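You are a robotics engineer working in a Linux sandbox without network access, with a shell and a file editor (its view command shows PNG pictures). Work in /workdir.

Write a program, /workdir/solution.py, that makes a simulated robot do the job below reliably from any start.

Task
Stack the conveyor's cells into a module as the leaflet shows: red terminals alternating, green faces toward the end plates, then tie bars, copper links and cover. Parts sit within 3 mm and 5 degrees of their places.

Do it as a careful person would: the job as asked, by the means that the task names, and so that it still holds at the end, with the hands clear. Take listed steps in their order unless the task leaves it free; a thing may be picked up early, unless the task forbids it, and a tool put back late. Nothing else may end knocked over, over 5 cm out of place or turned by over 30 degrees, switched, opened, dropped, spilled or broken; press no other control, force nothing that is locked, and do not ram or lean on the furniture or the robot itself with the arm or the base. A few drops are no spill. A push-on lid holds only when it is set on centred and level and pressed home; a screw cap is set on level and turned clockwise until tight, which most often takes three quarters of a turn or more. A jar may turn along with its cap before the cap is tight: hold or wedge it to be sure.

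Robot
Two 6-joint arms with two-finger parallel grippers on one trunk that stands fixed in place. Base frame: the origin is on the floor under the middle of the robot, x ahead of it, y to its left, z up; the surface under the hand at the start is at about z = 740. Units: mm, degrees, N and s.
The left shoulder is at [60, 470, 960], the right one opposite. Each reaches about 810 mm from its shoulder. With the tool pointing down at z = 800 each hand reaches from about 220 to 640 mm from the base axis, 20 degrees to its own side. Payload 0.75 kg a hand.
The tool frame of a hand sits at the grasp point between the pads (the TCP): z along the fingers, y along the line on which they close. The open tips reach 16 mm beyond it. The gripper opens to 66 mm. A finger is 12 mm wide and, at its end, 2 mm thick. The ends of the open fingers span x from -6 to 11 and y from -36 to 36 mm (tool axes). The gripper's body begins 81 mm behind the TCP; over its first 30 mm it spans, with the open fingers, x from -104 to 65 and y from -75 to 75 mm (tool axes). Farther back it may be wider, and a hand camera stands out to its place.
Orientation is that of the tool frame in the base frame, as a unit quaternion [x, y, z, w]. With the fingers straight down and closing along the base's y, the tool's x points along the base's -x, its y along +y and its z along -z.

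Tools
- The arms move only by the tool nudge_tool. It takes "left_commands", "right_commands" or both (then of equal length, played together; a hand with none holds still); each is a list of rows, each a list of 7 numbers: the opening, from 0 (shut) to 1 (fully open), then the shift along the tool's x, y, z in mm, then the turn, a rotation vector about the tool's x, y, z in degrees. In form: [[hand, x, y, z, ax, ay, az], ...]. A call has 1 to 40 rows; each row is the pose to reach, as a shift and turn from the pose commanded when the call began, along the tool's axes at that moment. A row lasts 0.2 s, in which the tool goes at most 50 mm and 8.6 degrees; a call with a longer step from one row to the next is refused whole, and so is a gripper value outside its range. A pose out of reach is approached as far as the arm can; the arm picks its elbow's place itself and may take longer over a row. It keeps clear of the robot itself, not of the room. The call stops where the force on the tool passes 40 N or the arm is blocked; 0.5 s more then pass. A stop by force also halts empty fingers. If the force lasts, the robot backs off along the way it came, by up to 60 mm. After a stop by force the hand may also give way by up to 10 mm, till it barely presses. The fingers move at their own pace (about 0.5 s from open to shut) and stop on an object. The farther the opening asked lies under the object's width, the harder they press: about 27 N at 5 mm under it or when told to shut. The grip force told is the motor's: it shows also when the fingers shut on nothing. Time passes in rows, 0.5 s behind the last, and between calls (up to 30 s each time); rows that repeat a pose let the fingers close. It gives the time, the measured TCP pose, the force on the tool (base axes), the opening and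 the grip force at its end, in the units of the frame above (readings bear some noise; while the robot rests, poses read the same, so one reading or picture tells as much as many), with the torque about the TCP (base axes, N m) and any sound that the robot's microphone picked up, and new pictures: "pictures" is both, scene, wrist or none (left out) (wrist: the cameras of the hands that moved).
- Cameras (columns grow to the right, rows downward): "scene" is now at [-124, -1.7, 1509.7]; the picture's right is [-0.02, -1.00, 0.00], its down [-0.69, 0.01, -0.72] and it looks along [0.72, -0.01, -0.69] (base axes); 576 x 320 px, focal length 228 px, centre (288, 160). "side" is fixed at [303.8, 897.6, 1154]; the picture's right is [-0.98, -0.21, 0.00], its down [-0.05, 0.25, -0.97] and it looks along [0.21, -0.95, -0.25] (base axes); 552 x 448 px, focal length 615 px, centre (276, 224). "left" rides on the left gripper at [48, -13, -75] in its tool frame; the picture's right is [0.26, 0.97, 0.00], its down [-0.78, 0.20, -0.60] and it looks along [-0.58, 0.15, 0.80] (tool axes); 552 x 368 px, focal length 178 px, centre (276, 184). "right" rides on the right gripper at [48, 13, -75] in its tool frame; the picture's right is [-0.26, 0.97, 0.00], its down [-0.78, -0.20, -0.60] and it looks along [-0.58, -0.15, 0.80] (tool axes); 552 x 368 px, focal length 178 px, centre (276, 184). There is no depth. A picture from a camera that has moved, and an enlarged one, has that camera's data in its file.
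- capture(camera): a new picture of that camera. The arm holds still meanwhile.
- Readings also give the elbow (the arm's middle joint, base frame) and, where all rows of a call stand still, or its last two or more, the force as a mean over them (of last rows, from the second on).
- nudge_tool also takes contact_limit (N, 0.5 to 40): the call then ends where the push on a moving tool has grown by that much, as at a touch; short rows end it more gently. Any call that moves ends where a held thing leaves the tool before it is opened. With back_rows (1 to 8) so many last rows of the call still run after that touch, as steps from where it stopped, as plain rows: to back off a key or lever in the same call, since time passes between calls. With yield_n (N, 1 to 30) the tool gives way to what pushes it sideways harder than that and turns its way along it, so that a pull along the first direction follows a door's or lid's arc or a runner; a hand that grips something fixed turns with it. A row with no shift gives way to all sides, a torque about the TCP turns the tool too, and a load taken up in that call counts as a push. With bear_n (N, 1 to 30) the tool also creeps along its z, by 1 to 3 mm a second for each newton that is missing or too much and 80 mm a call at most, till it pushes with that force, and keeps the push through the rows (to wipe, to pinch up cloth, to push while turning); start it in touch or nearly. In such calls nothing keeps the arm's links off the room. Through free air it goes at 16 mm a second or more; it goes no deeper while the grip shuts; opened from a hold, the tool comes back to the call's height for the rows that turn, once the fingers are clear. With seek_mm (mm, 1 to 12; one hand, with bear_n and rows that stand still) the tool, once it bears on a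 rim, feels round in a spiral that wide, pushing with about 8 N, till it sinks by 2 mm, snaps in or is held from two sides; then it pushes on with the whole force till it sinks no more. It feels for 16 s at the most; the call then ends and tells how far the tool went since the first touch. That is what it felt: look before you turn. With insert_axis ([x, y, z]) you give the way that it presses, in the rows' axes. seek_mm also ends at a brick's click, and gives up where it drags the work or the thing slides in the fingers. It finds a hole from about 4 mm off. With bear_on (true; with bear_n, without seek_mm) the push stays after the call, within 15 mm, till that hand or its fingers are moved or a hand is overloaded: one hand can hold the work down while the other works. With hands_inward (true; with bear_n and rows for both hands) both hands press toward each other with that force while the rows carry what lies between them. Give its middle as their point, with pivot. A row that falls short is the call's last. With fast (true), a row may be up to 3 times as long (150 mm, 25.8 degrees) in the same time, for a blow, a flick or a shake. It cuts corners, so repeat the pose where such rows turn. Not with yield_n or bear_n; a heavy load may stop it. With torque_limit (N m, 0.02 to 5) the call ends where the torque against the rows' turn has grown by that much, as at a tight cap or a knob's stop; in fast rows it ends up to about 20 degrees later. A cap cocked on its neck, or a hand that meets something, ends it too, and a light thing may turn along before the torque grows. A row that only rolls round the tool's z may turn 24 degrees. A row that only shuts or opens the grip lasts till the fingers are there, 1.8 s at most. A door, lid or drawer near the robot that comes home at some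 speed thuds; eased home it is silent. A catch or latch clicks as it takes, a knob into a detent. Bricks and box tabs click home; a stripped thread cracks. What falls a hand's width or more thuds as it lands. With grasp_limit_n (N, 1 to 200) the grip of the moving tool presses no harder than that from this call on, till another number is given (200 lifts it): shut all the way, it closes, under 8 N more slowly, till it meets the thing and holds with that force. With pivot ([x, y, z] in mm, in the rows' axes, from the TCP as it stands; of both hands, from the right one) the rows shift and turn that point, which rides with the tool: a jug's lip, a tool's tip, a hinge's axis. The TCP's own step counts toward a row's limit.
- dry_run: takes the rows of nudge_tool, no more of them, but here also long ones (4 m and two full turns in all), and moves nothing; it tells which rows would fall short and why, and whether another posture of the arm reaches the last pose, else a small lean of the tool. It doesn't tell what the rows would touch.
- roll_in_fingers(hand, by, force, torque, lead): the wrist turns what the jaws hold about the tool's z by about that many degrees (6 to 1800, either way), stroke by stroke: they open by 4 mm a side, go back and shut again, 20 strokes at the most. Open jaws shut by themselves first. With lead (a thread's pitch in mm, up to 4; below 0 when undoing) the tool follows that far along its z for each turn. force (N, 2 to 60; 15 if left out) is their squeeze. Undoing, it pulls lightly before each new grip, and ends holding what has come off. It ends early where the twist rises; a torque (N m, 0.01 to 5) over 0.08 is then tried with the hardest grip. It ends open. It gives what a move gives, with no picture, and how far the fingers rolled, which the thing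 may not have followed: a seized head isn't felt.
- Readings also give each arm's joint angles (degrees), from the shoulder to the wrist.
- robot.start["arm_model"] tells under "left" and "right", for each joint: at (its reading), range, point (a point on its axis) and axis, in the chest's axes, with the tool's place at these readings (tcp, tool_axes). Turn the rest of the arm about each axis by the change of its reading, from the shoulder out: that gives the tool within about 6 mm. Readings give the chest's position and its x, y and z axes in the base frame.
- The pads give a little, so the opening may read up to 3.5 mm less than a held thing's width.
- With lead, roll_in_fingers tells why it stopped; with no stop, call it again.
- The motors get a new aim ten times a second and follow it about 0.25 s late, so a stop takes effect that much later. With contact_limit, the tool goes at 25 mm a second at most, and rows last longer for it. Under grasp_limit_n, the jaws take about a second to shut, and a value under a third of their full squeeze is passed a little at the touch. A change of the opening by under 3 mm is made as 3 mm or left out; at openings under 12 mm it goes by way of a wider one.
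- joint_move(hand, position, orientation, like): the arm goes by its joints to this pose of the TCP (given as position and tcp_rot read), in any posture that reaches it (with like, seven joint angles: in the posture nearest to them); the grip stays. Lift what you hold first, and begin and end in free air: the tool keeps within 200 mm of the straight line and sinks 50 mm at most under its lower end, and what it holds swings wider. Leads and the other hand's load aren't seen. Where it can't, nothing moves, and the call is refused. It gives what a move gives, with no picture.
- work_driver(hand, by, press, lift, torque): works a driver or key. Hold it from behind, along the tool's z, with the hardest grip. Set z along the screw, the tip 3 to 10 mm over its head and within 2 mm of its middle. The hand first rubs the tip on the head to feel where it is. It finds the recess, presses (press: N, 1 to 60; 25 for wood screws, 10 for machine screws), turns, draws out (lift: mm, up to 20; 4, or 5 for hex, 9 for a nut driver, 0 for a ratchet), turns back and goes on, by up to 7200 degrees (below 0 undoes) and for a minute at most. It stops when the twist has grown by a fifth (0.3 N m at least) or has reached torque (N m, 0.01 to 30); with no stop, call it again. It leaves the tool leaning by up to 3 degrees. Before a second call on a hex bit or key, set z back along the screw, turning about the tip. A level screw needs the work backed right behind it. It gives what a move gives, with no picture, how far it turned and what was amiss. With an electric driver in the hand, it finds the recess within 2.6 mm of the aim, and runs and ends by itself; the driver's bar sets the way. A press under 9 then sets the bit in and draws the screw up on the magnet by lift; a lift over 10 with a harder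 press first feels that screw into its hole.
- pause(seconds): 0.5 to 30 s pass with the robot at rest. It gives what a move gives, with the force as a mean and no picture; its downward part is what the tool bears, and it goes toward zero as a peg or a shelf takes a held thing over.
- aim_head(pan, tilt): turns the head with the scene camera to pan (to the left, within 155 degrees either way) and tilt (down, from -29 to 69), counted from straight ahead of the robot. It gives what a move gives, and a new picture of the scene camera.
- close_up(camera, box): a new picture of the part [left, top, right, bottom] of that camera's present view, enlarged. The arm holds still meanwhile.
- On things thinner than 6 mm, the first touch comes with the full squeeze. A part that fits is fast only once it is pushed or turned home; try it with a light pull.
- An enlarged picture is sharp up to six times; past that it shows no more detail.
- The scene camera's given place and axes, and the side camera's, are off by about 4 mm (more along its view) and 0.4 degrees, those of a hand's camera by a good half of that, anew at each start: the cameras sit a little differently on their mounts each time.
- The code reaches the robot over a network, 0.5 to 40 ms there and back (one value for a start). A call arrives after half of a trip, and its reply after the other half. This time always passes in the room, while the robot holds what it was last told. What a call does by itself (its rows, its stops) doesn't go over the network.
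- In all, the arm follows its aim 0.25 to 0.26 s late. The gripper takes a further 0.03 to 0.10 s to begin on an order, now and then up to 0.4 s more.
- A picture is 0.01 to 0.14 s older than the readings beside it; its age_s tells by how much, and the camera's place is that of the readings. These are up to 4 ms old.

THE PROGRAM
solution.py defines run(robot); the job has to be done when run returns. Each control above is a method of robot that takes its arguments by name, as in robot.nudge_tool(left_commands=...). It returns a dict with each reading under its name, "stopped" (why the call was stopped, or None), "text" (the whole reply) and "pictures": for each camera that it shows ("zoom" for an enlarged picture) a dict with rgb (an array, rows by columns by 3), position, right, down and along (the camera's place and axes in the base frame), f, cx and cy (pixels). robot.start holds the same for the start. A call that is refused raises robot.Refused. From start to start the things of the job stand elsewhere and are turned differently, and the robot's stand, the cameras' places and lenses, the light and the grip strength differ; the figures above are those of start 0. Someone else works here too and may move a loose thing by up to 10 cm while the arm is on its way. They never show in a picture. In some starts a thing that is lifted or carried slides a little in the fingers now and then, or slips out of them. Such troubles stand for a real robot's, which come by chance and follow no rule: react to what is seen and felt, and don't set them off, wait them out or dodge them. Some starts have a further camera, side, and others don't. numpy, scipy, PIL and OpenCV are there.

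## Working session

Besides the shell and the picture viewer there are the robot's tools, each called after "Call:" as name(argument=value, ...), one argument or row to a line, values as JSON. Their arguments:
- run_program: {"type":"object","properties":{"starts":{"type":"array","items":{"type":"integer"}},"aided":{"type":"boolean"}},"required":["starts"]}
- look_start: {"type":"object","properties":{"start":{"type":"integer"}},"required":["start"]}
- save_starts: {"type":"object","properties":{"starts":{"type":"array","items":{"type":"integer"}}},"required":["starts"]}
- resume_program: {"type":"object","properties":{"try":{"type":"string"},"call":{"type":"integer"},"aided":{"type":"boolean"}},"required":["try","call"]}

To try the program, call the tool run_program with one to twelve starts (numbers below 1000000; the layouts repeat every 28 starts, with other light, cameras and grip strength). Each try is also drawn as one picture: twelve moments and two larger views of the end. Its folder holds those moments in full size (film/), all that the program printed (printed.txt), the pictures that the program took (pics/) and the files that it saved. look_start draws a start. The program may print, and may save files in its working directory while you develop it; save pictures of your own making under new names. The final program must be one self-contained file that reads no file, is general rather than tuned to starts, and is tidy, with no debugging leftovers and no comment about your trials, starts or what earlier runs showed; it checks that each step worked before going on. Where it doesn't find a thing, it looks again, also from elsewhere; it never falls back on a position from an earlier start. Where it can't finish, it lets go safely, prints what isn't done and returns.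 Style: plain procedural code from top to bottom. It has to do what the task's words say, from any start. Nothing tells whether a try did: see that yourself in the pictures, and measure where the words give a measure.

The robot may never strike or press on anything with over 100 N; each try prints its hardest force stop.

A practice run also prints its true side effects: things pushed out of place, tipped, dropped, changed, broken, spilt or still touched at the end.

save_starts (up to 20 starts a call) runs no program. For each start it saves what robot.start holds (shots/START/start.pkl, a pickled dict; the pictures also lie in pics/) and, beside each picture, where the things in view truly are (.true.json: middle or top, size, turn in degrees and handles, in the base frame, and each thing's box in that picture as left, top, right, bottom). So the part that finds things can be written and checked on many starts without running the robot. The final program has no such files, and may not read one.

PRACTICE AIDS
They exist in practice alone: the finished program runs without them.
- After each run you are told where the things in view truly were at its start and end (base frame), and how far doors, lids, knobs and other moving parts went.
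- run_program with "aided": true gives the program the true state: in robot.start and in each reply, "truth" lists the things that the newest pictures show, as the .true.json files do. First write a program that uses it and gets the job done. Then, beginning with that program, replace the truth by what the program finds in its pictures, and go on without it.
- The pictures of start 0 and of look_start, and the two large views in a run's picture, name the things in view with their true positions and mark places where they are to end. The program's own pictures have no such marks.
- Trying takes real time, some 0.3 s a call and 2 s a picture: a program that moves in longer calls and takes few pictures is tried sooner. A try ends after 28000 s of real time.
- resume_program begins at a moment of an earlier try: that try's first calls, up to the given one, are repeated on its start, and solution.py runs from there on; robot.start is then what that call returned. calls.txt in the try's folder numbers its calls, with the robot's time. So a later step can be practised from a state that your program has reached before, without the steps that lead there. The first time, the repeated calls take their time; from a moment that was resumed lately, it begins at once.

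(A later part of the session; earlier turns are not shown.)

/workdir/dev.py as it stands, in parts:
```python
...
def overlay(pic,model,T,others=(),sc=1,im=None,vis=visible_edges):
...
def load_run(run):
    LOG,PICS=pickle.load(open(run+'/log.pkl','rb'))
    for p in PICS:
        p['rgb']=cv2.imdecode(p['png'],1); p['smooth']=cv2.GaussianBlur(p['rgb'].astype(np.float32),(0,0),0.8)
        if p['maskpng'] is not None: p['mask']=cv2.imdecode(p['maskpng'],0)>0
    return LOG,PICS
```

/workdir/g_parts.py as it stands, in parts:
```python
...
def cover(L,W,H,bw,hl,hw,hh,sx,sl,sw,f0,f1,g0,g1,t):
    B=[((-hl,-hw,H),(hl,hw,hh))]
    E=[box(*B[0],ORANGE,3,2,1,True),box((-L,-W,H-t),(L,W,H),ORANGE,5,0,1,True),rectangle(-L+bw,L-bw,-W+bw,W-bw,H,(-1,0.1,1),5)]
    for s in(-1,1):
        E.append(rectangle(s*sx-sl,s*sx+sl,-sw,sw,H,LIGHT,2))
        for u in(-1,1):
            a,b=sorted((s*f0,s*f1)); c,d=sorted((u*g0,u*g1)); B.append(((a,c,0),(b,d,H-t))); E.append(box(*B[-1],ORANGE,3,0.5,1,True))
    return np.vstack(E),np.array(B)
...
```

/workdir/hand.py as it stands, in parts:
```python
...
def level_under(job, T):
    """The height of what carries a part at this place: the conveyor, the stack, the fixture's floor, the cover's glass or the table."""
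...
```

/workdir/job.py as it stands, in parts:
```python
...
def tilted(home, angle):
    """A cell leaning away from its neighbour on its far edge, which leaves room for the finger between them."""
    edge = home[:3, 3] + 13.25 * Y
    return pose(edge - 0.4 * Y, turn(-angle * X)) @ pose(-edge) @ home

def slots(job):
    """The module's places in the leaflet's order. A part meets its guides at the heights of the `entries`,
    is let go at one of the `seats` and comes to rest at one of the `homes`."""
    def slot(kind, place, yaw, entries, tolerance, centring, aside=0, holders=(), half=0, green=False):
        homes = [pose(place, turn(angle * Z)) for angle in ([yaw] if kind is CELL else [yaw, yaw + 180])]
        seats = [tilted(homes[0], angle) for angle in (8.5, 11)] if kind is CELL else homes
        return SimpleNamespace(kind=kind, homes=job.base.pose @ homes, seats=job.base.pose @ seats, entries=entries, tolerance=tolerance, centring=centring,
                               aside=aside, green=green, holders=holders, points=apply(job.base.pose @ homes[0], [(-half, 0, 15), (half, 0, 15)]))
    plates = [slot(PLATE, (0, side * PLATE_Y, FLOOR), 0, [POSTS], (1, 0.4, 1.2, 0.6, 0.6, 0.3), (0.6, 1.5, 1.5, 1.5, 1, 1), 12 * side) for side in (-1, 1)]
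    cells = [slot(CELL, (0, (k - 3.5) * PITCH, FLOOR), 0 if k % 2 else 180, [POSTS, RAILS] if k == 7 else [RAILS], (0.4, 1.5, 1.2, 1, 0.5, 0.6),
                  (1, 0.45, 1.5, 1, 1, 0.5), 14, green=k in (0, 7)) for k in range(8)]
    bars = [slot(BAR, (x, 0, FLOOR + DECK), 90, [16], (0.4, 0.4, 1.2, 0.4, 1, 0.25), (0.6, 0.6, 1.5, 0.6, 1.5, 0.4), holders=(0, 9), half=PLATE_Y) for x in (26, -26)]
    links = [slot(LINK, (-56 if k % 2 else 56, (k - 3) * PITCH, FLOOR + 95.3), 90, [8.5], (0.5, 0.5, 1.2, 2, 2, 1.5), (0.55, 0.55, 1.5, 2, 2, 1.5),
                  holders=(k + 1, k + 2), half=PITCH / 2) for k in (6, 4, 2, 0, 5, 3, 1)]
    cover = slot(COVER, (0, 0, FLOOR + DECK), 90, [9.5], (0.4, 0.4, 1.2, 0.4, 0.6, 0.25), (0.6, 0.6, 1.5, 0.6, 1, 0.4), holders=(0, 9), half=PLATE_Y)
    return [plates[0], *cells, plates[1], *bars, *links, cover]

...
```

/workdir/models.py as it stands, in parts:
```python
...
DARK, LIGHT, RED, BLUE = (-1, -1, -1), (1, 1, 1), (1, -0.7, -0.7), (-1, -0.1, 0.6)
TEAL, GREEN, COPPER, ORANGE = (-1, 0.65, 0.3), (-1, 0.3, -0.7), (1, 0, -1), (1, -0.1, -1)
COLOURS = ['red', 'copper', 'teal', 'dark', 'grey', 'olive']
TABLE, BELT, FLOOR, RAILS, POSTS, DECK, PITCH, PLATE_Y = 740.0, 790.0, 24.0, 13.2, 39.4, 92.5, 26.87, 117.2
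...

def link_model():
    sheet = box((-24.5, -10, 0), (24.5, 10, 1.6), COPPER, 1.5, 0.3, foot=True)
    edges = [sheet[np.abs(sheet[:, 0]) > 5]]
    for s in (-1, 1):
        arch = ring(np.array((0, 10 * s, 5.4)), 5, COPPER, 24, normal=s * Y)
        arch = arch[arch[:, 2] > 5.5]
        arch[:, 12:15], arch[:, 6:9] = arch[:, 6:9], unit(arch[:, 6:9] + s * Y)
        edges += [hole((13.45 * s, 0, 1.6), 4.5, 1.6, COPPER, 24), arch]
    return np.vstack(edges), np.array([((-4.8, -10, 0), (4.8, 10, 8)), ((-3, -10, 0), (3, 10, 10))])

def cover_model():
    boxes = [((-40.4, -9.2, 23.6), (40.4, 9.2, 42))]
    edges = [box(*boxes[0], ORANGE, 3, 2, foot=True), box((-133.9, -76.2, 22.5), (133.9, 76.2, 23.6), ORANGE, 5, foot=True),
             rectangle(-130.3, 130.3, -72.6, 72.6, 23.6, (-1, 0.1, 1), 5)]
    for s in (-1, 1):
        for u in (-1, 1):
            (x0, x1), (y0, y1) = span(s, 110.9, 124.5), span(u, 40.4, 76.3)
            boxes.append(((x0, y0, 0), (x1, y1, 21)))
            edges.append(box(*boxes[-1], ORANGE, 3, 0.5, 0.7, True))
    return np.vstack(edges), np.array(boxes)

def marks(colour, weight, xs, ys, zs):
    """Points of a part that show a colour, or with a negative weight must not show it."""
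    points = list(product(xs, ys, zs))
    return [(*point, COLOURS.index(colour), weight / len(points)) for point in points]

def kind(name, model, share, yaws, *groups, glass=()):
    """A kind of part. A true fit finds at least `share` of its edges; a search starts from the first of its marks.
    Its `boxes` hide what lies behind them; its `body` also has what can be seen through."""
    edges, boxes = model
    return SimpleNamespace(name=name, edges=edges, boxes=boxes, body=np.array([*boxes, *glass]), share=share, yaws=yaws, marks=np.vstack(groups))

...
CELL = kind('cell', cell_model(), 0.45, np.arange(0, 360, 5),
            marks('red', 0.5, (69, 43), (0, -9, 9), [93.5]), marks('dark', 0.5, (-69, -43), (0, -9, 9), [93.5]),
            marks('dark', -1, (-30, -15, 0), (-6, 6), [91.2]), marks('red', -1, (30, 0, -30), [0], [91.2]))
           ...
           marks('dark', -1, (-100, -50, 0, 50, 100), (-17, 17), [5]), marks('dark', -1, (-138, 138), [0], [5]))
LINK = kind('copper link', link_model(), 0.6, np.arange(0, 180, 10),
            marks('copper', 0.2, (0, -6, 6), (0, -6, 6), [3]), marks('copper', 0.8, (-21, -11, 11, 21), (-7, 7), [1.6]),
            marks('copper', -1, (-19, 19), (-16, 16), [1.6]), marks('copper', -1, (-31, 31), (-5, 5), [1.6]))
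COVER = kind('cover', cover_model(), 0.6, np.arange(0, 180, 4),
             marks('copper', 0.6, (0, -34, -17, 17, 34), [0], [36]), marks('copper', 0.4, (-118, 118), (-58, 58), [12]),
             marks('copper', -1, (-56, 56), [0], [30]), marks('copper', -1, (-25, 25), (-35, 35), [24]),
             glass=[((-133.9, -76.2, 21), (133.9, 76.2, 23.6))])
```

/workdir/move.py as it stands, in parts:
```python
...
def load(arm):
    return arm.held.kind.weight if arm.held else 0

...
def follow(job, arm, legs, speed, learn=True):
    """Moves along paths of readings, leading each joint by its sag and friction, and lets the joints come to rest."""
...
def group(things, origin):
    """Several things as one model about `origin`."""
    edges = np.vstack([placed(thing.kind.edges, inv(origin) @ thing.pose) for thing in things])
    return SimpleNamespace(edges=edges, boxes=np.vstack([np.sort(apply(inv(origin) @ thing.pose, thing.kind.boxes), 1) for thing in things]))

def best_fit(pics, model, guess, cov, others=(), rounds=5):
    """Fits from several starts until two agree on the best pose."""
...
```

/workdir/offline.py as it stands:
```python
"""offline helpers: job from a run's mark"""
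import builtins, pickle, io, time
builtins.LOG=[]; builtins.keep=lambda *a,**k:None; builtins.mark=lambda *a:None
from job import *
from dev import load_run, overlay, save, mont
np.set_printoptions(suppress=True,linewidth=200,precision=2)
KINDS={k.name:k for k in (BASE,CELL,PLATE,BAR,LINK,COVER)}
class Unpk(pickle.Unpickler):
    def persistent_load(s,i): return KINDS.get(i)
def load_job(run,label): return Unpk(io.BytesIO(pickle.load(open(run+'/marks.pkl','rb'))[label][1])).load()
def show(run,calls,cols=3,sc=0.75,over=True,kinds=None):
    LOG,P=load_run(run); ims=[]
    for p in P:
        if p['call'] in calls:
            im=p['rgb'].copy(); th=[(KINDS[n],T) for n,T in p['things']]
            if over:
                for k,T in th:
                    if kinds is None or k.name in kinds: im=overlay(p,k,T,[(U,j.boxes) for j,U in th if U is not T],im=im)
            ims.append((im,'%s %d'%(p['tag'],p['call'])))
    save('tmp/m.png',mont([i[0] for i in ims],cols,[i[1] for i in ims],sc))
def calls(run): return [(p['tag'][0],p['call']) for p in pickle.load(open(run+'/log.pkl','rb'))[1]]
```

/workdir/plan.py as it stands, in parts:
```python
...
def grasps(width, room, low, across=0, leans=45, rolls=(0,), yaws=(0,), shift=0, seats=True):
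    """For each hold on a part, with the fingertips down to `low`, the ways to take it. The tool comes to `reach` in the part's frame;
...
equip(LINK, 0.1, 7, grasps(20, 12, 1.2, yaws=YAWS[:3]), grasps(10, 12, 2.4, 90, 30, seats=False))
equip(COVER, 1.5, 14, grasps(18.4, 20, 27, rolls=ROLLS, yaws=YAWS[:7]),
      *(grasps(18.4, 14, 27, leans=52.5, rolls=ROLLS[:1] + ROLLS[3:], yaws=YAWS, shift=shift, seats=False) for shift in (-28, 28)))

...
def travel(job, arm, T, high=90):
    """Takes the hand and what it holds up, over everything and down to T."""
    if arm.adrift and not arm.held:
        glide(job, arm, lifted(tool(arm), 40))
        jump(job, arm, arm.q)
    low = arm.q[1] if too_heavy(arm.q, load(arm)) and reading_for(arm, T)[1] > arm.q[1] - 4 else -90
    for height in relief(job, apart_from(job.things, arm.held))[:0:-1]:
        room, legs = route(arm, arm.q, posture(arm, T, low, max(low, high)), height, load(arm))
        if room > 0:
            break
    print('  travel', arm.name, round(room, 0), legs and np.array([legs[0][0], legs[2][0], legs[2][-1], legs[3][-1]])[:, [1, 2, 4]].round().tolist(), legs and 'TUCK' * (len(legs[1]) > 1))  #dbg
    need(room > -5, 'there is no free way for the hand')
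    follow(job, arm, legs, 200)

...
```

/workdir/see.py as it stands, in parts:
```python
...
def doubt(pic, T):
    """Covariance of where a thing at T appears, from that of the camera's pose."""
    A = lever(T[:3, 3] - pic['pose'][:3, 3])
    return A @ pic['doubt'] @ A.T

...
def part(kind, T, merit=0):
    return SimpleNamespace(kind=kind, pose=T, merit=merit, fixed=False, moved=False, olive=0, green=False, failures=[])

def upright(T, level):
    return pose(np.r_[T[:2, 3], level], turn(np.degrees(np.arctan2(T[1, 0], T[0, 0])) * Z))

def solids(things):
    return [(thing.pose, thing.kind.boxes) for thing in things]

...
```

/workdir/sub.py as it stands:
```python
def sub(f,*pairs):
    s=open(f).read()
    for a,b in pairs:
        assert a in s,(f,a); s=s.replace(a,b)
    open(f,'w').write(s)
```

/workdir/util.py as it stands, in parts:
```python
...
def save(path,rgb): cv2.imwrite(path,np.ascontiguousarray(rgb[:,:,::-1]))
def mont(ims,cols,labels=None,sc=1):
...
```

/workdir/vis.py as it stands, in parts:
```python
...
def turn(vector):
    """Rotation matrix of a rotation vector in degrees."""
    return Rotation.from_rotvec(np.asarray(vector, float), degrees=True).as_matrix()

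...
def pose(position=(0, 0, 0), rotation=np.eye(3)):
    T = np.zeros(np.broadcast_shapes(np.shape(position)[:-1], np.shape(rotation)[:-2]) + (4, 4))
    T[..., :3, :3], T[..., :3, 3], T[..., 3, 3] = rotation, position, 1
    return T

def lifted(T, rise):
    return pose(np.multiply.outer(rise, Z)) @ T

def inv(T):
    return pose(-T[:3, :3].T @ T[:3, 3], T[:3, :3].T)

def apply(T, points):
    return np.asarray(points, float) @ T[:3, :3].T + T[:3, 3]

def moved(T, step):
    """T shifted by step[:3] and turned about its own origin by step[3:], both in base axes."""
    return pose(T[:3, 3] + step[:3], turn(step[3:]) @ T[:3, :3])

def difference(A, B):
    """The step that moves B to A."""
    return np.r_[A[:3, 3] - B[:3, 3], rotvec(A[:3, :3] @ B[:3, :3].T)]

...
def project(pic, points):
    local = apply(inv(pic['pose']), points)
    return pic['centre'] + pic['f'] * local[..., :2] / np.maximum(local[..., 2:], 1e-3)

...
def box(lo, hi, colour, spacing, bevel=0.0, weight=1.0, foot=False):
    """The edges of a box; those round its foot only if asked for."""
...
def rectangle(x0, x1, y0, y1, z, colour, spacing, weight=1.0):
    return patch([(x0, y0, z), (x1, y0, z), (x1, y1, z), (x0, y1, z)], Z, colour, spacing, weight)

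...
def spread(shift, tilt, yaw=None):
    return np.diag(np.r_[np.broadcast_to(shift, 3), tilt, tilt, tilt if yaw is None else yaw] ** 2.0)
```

View /workdir/tmp/m.png

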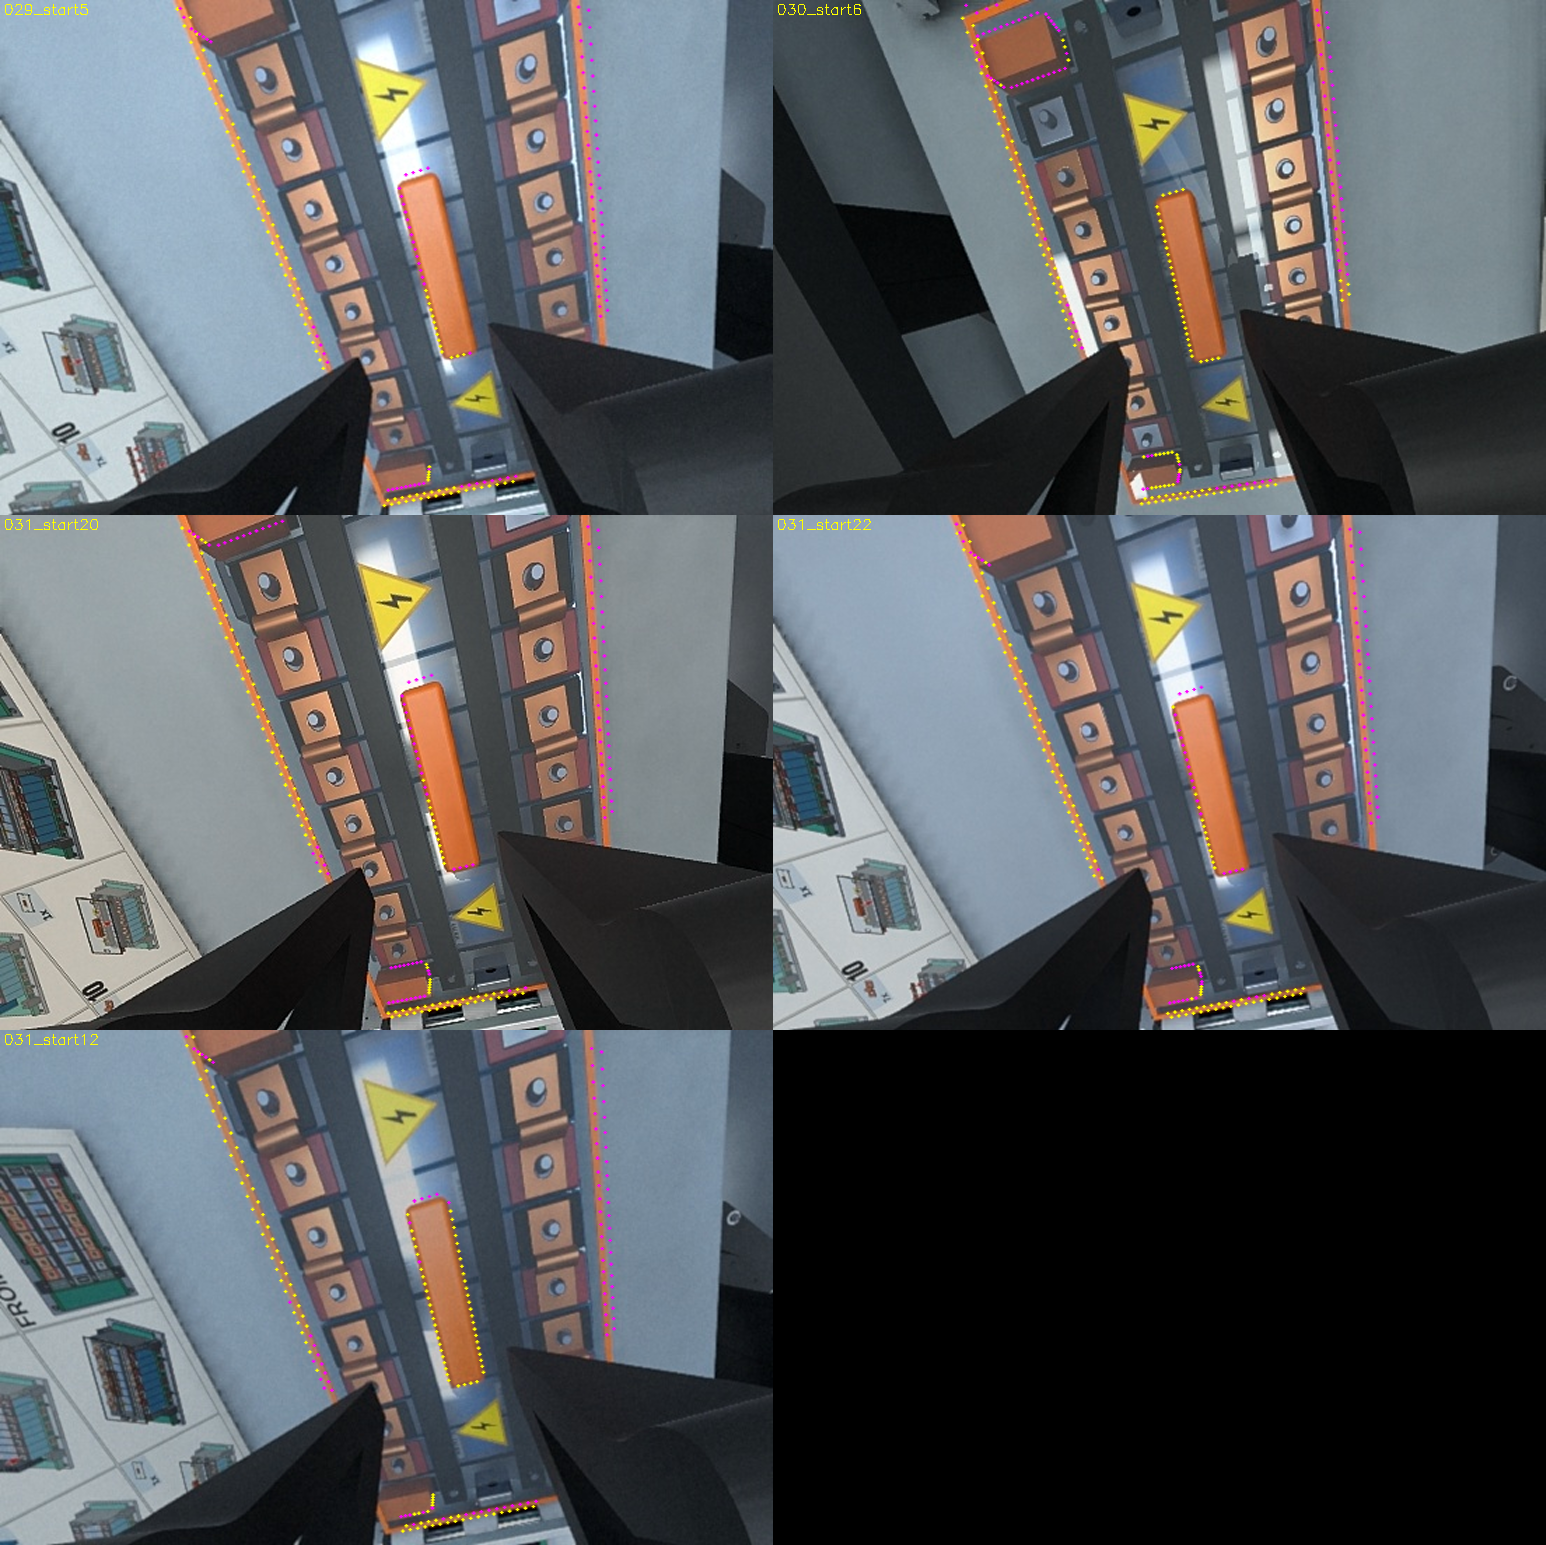

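```bash
cd /workdir && cat > a29.py <<'E'
from offline import *
from dev import refine
views=[]
for run in ('029_start5','030_start6','031_start20','031_start22','031_start12'):
    LOG,P=load_run('runs/'+run); job=load_job('runs/'+run,'end'); s19=pickle.load(open('runs/'+run+'/marks.pkl','rb'))['s19'][0]
    origin=job.base.pose; fixed=[job.base]+job.stack[:-1]
    for p in P:
        if p['call']<s19 or p['tag']=='scene': continue
        c=[T for n,T in p['things'] if n=='cover']
        if not c: continue
        c=c[0]; near=np.linalg.norm(c[:2,3]-origin[:2,3])<30
        if near:
            T,share,_=best_fit([p],group(fixed,origin),origin,doubt(p,origin),solids([part(COVER,c)])); p['pose']=origin@inv(T)@p['pose']
        T,s2,I=best_fit([p],COVER,c,spread(3,1.5),solids(fixed),8)
        print(run,p['call'],'held' if p['held'] else '    ',near,round(s2,2),T[:3,3],difference(T,c))
        if s2>.6: views.append([[{k:v for k,v in p.items() if k not in('png','maskpng')}],T,T,spread(5,2),near,bool(p['held'])])
pickle.dump(views,open('tmp/cover.pkl','wb'))
E
python3 a29.py
```

```text
029_start5 774      False 0.54 [ 599.38 -546.21  738.96] [-1.55 -1.33 -1.04 -1.89 -1.72 -0.8 ]
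029_start5 776      False 0.91 [ 596.65 -541.71  737.16] [-4.28  3.16 -2.84  0.16  0.1   0.03]
029_start5 784 held False 0.91 [ 596.31 -542.06  758.3 ] [ 0.03 -0.22  0.72 -0.02  0.25 -0.07]
029_start5 786 held True 0.9 [ 451.75 -243.79  880.52] [-0.41  0.38 -0.79 -0.01  0.02  0.23]
029_start5 796 held True 0.89 [ 453.69 -245.17  868.08] [ 0.4   0.01 -0.02  0.09 -0.02 -0.03]
029_start5 811 held True 0.9 [ 453.45 -244.64  857.09] [ 0.    0.18  0.11  0.1  -0.02  0.1 ]
029_start5 818 held True 0.9 [ 453.17 -245.09  856.26] [-0.12  0.07  0.    0.36 -0.04  0.04]
029_start5 821      True 0.91 [ 453.44 -244.92  852.35] [ 0.83  1.15 -4.15  0.34  0.1  -0.07]
030_start6 954      False 0.0 [ 584.22 -495.32  740.  ] [0. 0. 0. 0. 0. 0.]
030_start6 956      False 0.33 [ 593.69 -502.06  745.01] [ 9.47 -6.75  5.01 -1.44 -1.64  0.54]
030_start6 962      False 0.94 [ 679.34 -497.04  737.68] [-5.26  2.76 -2.32  0.02  0.04 -0.15]
030_start6 968 held False 0.93 [ 680.37 -495.9   757.69] [-0.86  0.52  0.15 -0.24  1.88 -0.73]
030_start6 971 held True 0.92 [458.43 -86.88 882.16] [-0.06  1.19 -0.1  -0.24 -0.38  0.13]
030_start6 981 held True 0.92 [455.81 -88.12 867.6 ] [-0.22  0.14  0.21 -0.06 -0.42  0.34]
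030_start6 987 held True 0.92 [456.8  -88.46 855.69] [ 0.01 -0.45  0.14  0.05 -0.53  0.23]
030_start6 990      True 0.9 [456.82 -88.53 853.66] [ 0.69 -0.42 -2.84 -0.45 -0.35 -0.31]
031_start20 998      False 0.0 [ 653.98 -642.62  740.  ] [0. 0. 0. 0. 0. 0.]
031_start20 1000      False 0.93 [ 647.34 -637.47  736.35] [-6.64  5.16 -3.65 -0.46  0.13  0.19]
031_start20 1010 held False 0.92 [ 646.14 -636.31  758.19] [ 0.14  0.18  0.38 -0.47 -0.09 -0.21]
031_start20 1012 held True 0.93 [ 458.77 -241.51  879.54] [-0.33  0.05 -0.48  0.39 -0.09  0.12]
031_start20 1020 held True 0.93 [ 460.02 -241.38  868.27] [-0.4  -0.17 -0.19  0.19 -0.13  0.11]
031_start20 1038 held True 0.93 [ 460.12 -241.16  856.5 ] [ 0.29 -0.07 -0.16 -0.05 -0.16  0.08]
031_start20 1041      True 0.9 [ 460.21 -240.95  852.48] [-0.01  0.8  -4.02 -0.06 -0.3  -0.24]
031_start20 1043      True 0.92 [ 460.65 -240.56  853.6 ] [-0.23 -1.51 -2.82  0.29  0.2   0.79]
031_start20 1049 held True 0.9 [ 459.39 -241.96  878.17] [-0.04  0.75  0.07  0.22 -0.42  0.19]
031_start20 1051 held True 0.9 [ 460.14 -241.    877.9 ] [-0.34  0.41 -0.04 -0.06 -0.24  0.21]
031_start20 1061 held True 0.9 [ 459.2  -241.19  866.5 ] [-0.15  0.35  0.02  0.13 -0.03 -0.03]
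031_start20 1068 held True 0.89 [ 460.68 -241.66  856.08] [-0.17  0.05 -0.14  0.11 -0.11  0.05]
031_start20 1071      True 0.93 [ 461.13 -241.53  852.49] [ 0.91  0.22 -4.01  0.13  0.19 -0.11]
031_start22 874      False 0.0 [ 647.01 -637.52  740.  ] [0. 0. 0. 0. 0. 0.]
031_start22 876      False 0.92 [ 644.2  -632.59  737.62] [-2.81  4.94 -2.38  0.21  0.27  0.05]
031_start22 883 held False 0.93 [ 641.56 -630.54  757.08] [ 0.58  0.13  0.38  0.21  0.09 -0.25]
031_start22 885 held True 0.92 [ 503.14 -241.73  878.27] [-0.71 -0.03 -0.33  0.15  0.18  0.18]
031_start22 895 held True 0.92 [ 505.25 -242.55  867.9 ] [ 0.04 -0.09  0.12  0.04  0.05  0.05]
031_start22 902 held True 0.92 [ 504.7  -243.87  856.46] [-0.03 -0.03 -0.01  0.08 -0.01  0.07]
031_start22 905      True 0.89 [ 504.85 -243.74  852.52] [-0.17 -0.54 -3.98  0.1   0.16 -0.1 ]
031_start22 907      True 0.91 [ 504.9  -243.46  853.49] [ 0.93  2.35 -2.94  0.19  0.21  0.47]
031_start22 912 held True 0.9 [ 507.29 -242.92  877.07] [-0.34 -0.5  -0.01  0.06  0.26  0.07]
031_start22 914 held True 0.9 [ 502.69 -241.45  879.47] [-1.12  0.05 -0.36 -0.08  0.19  0.3 ]
031_start22 924 held True 0.9 [ 506.09 -242.12  868.59] [ 0.48 -0.01  0.06  0.12  0.03  0.01]
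031_start22 935 held True 0.91 [ 505.5  -243.01  856.79] [-0.36 -0.08  0.12 -0.12  0.26 -0.1 ]
031_start22 938      True 0.91 [ 505.44 -242.79  852.38] [ 0.42  0.41 -4.12  0.05  0.19 -0.  ]
031_start12 926      False 0.0 [ 747.16 -653.4   740.  ] [0. 0. 0. 0. 0. 0.]
031_start12 928      False 0.89 [ 743.47 -647.85  737.4 ] [-3.69  5.56 -2.6   0.21  0.17 -0.06]
031_start12 937 held False 0.94 [ 760.93 -639.81  753.53] [ 4.24 -2.22  0.76  0.1  -0.12  1.27]
031_start12 939 held False 0.88 [ 415.77 -703.42  760.22] [-0.36  3.14 -3.57  4.59  0.18 -0.78]
031_start12 945      False 0.93 [ 414.05 -703.53  737.55] [-0.54  0.31 -2.45  0.3   0.06  0.07]
031_start12 950 held False 0.9 [ 417.45 -705.34  764.3 ] [ 0.38 -0.52  0.63  0.22 -0.1   0.1 ]
031_start12 952 held True 0.9 [ 504.78 -289.9   876.64] [-0.37 -0.96 -0.23  0.15 -0.12  0.2 ]
031_start12 960 held True 0.9 [ 507.26 -289.06  867.31] [ 0.22  0.01  0.1   0.06 -0.09 -0.  ]
031_start12 968 held True 0.89 [ 506.27 -288.87  856.85] [-0.27  0.05  0.02  0.23  0.01 -0.01]
031_start12 971      True 0.91 [ 506.56 -288.89  852.6 ] [-0.14 -0.24 -3.9   0.45 -0.31 -0.24]
```

```bash
cd /workdir && cat runs/031_start22/printed.txt | cut -c1-1500 | head -20; head -c 600 runs/031_start22/calls.txt; for r in 029_start5 030_start6 031_start20 031_start22 031_start12 031_start2; do grep -E 'RESULT' runs/$r/out.txt | sed -E 's/.*RESULT (.).*\[ *([-0-9.]+) +([-0-9.]+).*/\1\3/' | tr '\n' ' '; echo; done
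```

```text
1 1.0 s joint_move
2 4.0 s joint_move
3 5.0 s joint_move
4 7.4 s joint_move
5 8.6 s aim_head
6 8.9 s close_up
7 9.1 s close_up
8 9.1 s close_up
9 9.2 s close_up
10 19.7 s nudge_tool
11 19.7 s close_up
12 23.8 s nudge_tool
13 23.9 s close_up
14 27.9 s nudge_tool
15 27.9 s close_up
16 32.0 s nudge_tool
17 32.1 s close_up
18 36.3 s nudge_tool
19 36.4 s close_up
20 40.6 s nudge_tool
21 40.7 s close_up
22 44.7 s nudge_tool
23 44.8 s close_up
24 48.7 s nudge_tool
25 48.7 s close_up
26 54.5 s nudge_tool
27 59.5 s nudge_tool
28 59.5 s close_up
29 63.1 s nudge_tool
30 63.2 s close_up
31 66.5 s nudge_toe-0.25 c-0.24 c-0.52 c-0.1 c-0.82 c-1.04 c-1.75 c-1.72 c-1.33 e0.29 t2.82 t0.78 t0.79 c-1.39 c-2.08 c-0.96 c0.41 c-1.21 c-1.53 c-0.55 c-0.82 
e0.09 c-0.68 c-0.41 c-1.21 c-2.04 c-0.6 c-1.2 c-1.71 c-1.47 e0.28 t-1.54 t0.38 c-0.85 c-0.36 c-0.3 c-0.83 c-0.92 c-0.4 c-0.48 c0.12 
e-0.24 c0.06 c-0.6 c-0.56 c-1.3 c-1.35 c-1.59 c-2.07 c0.38 e-0.21 t1.78 t0.27 c-1.21 c-3.06 c-2. c-1.1 c-0.21 c-0.81 c-0.69 c-0.57 c2.71 c-2.13 
e-0.12 c-0.79 c-0.34 c-0.8 c-0.99 c-0.99 c-1.99 c-1.9 c-1.5 e-0.28 t1.35 t0.35 c-0.75 c-1.25 c-0.51 c-0.18 c-3.15 c-2.22 c-1.4 c-0.33 c-2.6 c-2.09 
e-0.55 c-0.36 c-0.46 c-2.27 c-2.64 c-1.24 c-1.18 c-1.94 c-1.65 e-0.73 t1.95 t0.91 c-1.52 c-0.73 c-2.61 c-1.03 c-0.99 c-1.74 c-1.61 c-1.26 c-1.59 
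e0.21 c-0.05 c-0.37 c-1.19 c-1.86 c-1.99 c-1.53 c-1.65 c-0.65 e0.38 t2.67 t-0.06 t0.43 c0.21 c-1.04 c-0.52 c-0.45 c-0.46 c-0.97 c-0.7 
```

```bash
cd /workdir && cat sub.py mk && python3 - <<'E'
from sub import sub
sub('models.py',
("TEAL, GREEN, COPPER, ORANGE = (-1, 0.65, 0.3), (-1, 0.3, -0.7), (1, 0, -1), (1, -0.1, -1)",
 "TEAL, GREEN, COPPER, GOLDEN, ORANGE = (-1, 0.65, 0.3), (-1, 0.3, -0.7), (1, 0, -1), (0.3, 1, -1), (1, -0.1, -1)"),
("COLOURS = ['red', 'copper', 'teal', 'dark', 'grey', 'olive']","COLOURS = ['red', 'copper', 'teal', 'dark', 'grey', 'olive']"),
("def link_model():\n    sheet = box((-24.5, -10, 0), (24.5, 10, 1.6), COPPER,","def link_model(colour):\n    sheet = box((-24.5, -10, 0), (24.5, 10, 1.6), colour,"),
("5.4)), 5, COPPER, 24","5.4)), 5, colour, 24"),("4.5, 1.6, COPPER, 24","4.5, 1.6, colour, 24"),
("""    boxes = [((-40.4, -9.2, 23.6), (40.4, 9.2, 42))]
    edges = [box(*boxes[0], ORANGE, 3, 2, foot=True), box((-133.9, -76.2, 22.5), (133.9, 76.2, 23.6), ORANGE, 5, foot=True),
             rectangle(-130.3, 130.3, -72.6, 72.6, 23.6, (-1, 0.1, 1), 5)]""",
"""    boxes = [((-40.4, -9.2, 21.1), (40.4, 9.2, 39.5))]
    edges = [box(*boxes[0], ORANGE, 3, 2, foot=True), box((-133.9, -76.2, 20), (133.9, 76.2, 21.1), ORANGE, 5, foot=True),
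             rectangle(-130.3, 130.3, -72.6, 72.6, 21.1, (-1, 0.1, 1), 5)]"""),
("(x1, y1, 21)))","(x1, y1, 18.5)))"),
("link_model(), 0.6","link_model(COPPER), 0.6"),
("""[0], [36]), marks('copper', 0.4, (-118, 118), (-58, 58), [12]),
             marks('copper', -1, (-56, 56), [0], [30]), marks('copper', -1, (-25, 25), (-35, 35), [24]),
             glass=[((-133.9, -76.2, 21), (133.9, 76.2, 23.6))])
""","""[0], [33.5]), marks('copper', 0.4, (-118, 118), (-58, 58), [9.5]),
             marks('copper', -1, (-56, 56), [0], [27.5]), marks('copper', -1, (-25, 25), (-35, 35), [21.5]),
             glass=[((-133.9, -76.2, 18.5), (133.9, 76.2, 21.1))])
LINK_ON_CELLS = SimpleNamespace(edges=link_model(GOLDEN)[0], boxes=LINK.boxes)

def looks(kind, T):
    \"\"\"The model of a kind at a pose: over the cells' red and black a link shows other colour steps than over the table.\"\"\"
    return LINK_ON_CELLS if kind is LINK and T[2, 3] > TABLE + 100 else kind
"""))
sub('plan.py',("grasps(18.4, 20, 27, rolls","grasps(18.4, 20, 24.5, rolls"),("grasps(18.4, 14, 27, leans","grasps(18.4, 14, 24.5, leans"),
("    follow(job, arm, legs, 200)","    follow(job, arm, legs, 130 if arm.held else 200)"))
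sub('job.py',("pose(edge - 0.4 * Y, turn","pose(edge, turn"),("slot(COVER, (0, 0, FLOOR + DECK), 90, [9.5]","slot(COVER, (0, 0, FLOOR + DECK - 1), 90, [13]"))
E
cat > a30.py <<'E'
"""near fits of lost things: true and false shares"""
from offline import *
def tipped(kind, T, angle):
    edge = np.copysign(kind.boxes[0, 1, 1], -angle) * Y
    return T @ pose(edge, turn(angle * X)) @ pose(-edge)
run='runs/029_start13'; job=load_job(run,'s4'); LOG,P=load_run(run); thing=job.lost[0]; print(thing.pose, thing.green)
for cs in ((237,238,239),(241,),(243,),(245,),(247,),(261,),(263,)):
    pics=[p for p in P if p['call'] in cs]; others=[(T,KINDS[n].boxes) for n,T in pics[0]['things']]
    G=upright(thing.pose,level_under(job,thing.pose)); t=time.time()
    for angle in (0,90,-90):
        g=tipped(CELL,G,angle); T,share,_=best_fit(pics,CELL,g,spread((30,30,5),5,18),others,10); print(cs,angle,round(share,2),difference(T,g),round(time.time()-t,1))
E
python3 a30.py
```

```text
def sub(f,*pairs):
    s=open(f).read()
    for a,b in pairs:
        assert a in s,(f,a); s=s.replace(a,b)
    open(f,'w').write(s)
#!/bin/sh
python3 build.py "$@" vis.py models.py arm.py see.py move.py plan.py hand.py find.py job.py
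[[  0.99  -0.1   -0.02 381.83]
 [  0.1    0.99  -0.05 253.3 ]
 [  0.03   0.05   1.   927.99]
 [  0.     0.     0.     1.  ]] False
(237, 238, 239) 0 0.38 [ -1.85 -89.75  -2.96   5.7   -9.29  -1.39] 1.4
(237, 238, 239) 90 0.5 [ 13.04 -60.72   0.4    5.17  -2.33  -5.68] 2.4
(237, 238, 239) -90 0.7 [ 0.23 -5.66  0.47 -2.56 -1.89  0.51] 2.6
(241,) 0 0.48 [-6.51 13.55 -0.58 -0.67 -6.46 -0.73] 0.2
(241,) 90 0.67 [-14.84  42.48  -2.78   5.01  -0.44  -4.94] 0.4
(241,) -90 0.55 [ 43.81 -11.35   4.9    0.12  -6.01   0.52] 0.8
(243,) 0 0.53 [ -2.19 -71.59   8.15   3.99   4.54  -4.66] 0.5
(243,) 90 0.51 [-14.61  42.93  -0.23   0.56  -3.81  -4.87] 0.9
(243,) -90 0.68 [-2.38 -7.56  2.54 -0.27 -0.81  2.45] 0.9
(245,) 0 0.0 [0. 0. 0. 0. 0. 0.] 0.0
(245,) 90 0.28 [54.12  3.01 -2.25  9.4   2.88  9.65] 0.0
(245,) -90 0.0 [0. 0. 0. 0. 0. 0.] 0.0
(247,) 0 0.51 [  4.64 -42.75   0.64  -0.76  -5.47  -5.29] 0.1
(247,) 90 0.61 [ 1.89 10.31 -0.08 -2.64 -0.36 -4.84] 0.3
(247,) -90 0.61 [  4.47 -39.39   0.63   0.67  -4.88  -5.1 ] 0.4
(261,) 0 0.37 [34.75  2.56  2.38 15.74  7.49  2.44] 0.7
(261,) 90 0.53 [-16.97 109.63  -2.78  -4.41  -1.8    2.22] 0.8
(261,) -90 0.66 [-0.97 -7.55  1.96 -0.13  0.03  2.67] 0.9
(263,) 0 0.43 [-81.28 -21.01   0.53  -0.96   0.63   3.98] 0.3
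(263,) 90 0.49 [-17.45 107.95   1.45  -1.77  -1.26   1.99] 0.7
(263,) -90 0.62 [-2.8  -7.25  1.36 -0.19  0.85  2.55] 0.7
```

```bash
cd /workdir && cat >> a30.py <<'E'
ims=[]
for cs in ((237,),(243,),(261,),(263,)):
    pics=[p for p in P if p['call'] in cs]; others=[(T,KINDS[n].boxes) for n,T in pics[0]['things']]
    g=lifted(tipped(CELL,G,-90),8); T,share,_=best_fit(pics,CELL,moved(g,np.r_[0,-6,0,0,0,0]),spread((6,6,3),2,3),others,10); print(cs,round(share,2),difference(T,g))
    im=overlay(pics[0],CELL,T,others,sc=3); uv=project(pics[0],apply(T,(0,0,45)))*3; x,y=np.clip(uv.astype(int),330,np.array(im.shape[1::-1])-330)
    ims.append(im[y-330:y+330,x-330:x+330])
save('tmp/m.png',mont(ims,2,['']*4,1))
E
python3 a30.py | tail -4
```

```text
(237,) 0.67 [ -4.69 -10.12  -0.5   -1.54  -0.39   1.28]
(243,) 0.67 [-4.51 -8.86 -2.19 -1.1  -0.72  1.99]
(261,) 0.65 [-1.42 -8.09 -4.04 -0.98  0.58  2.71]
(263,) 0.61 [ -4.47 -11.14  -2.51  -1.33   0.38   2.02]
```

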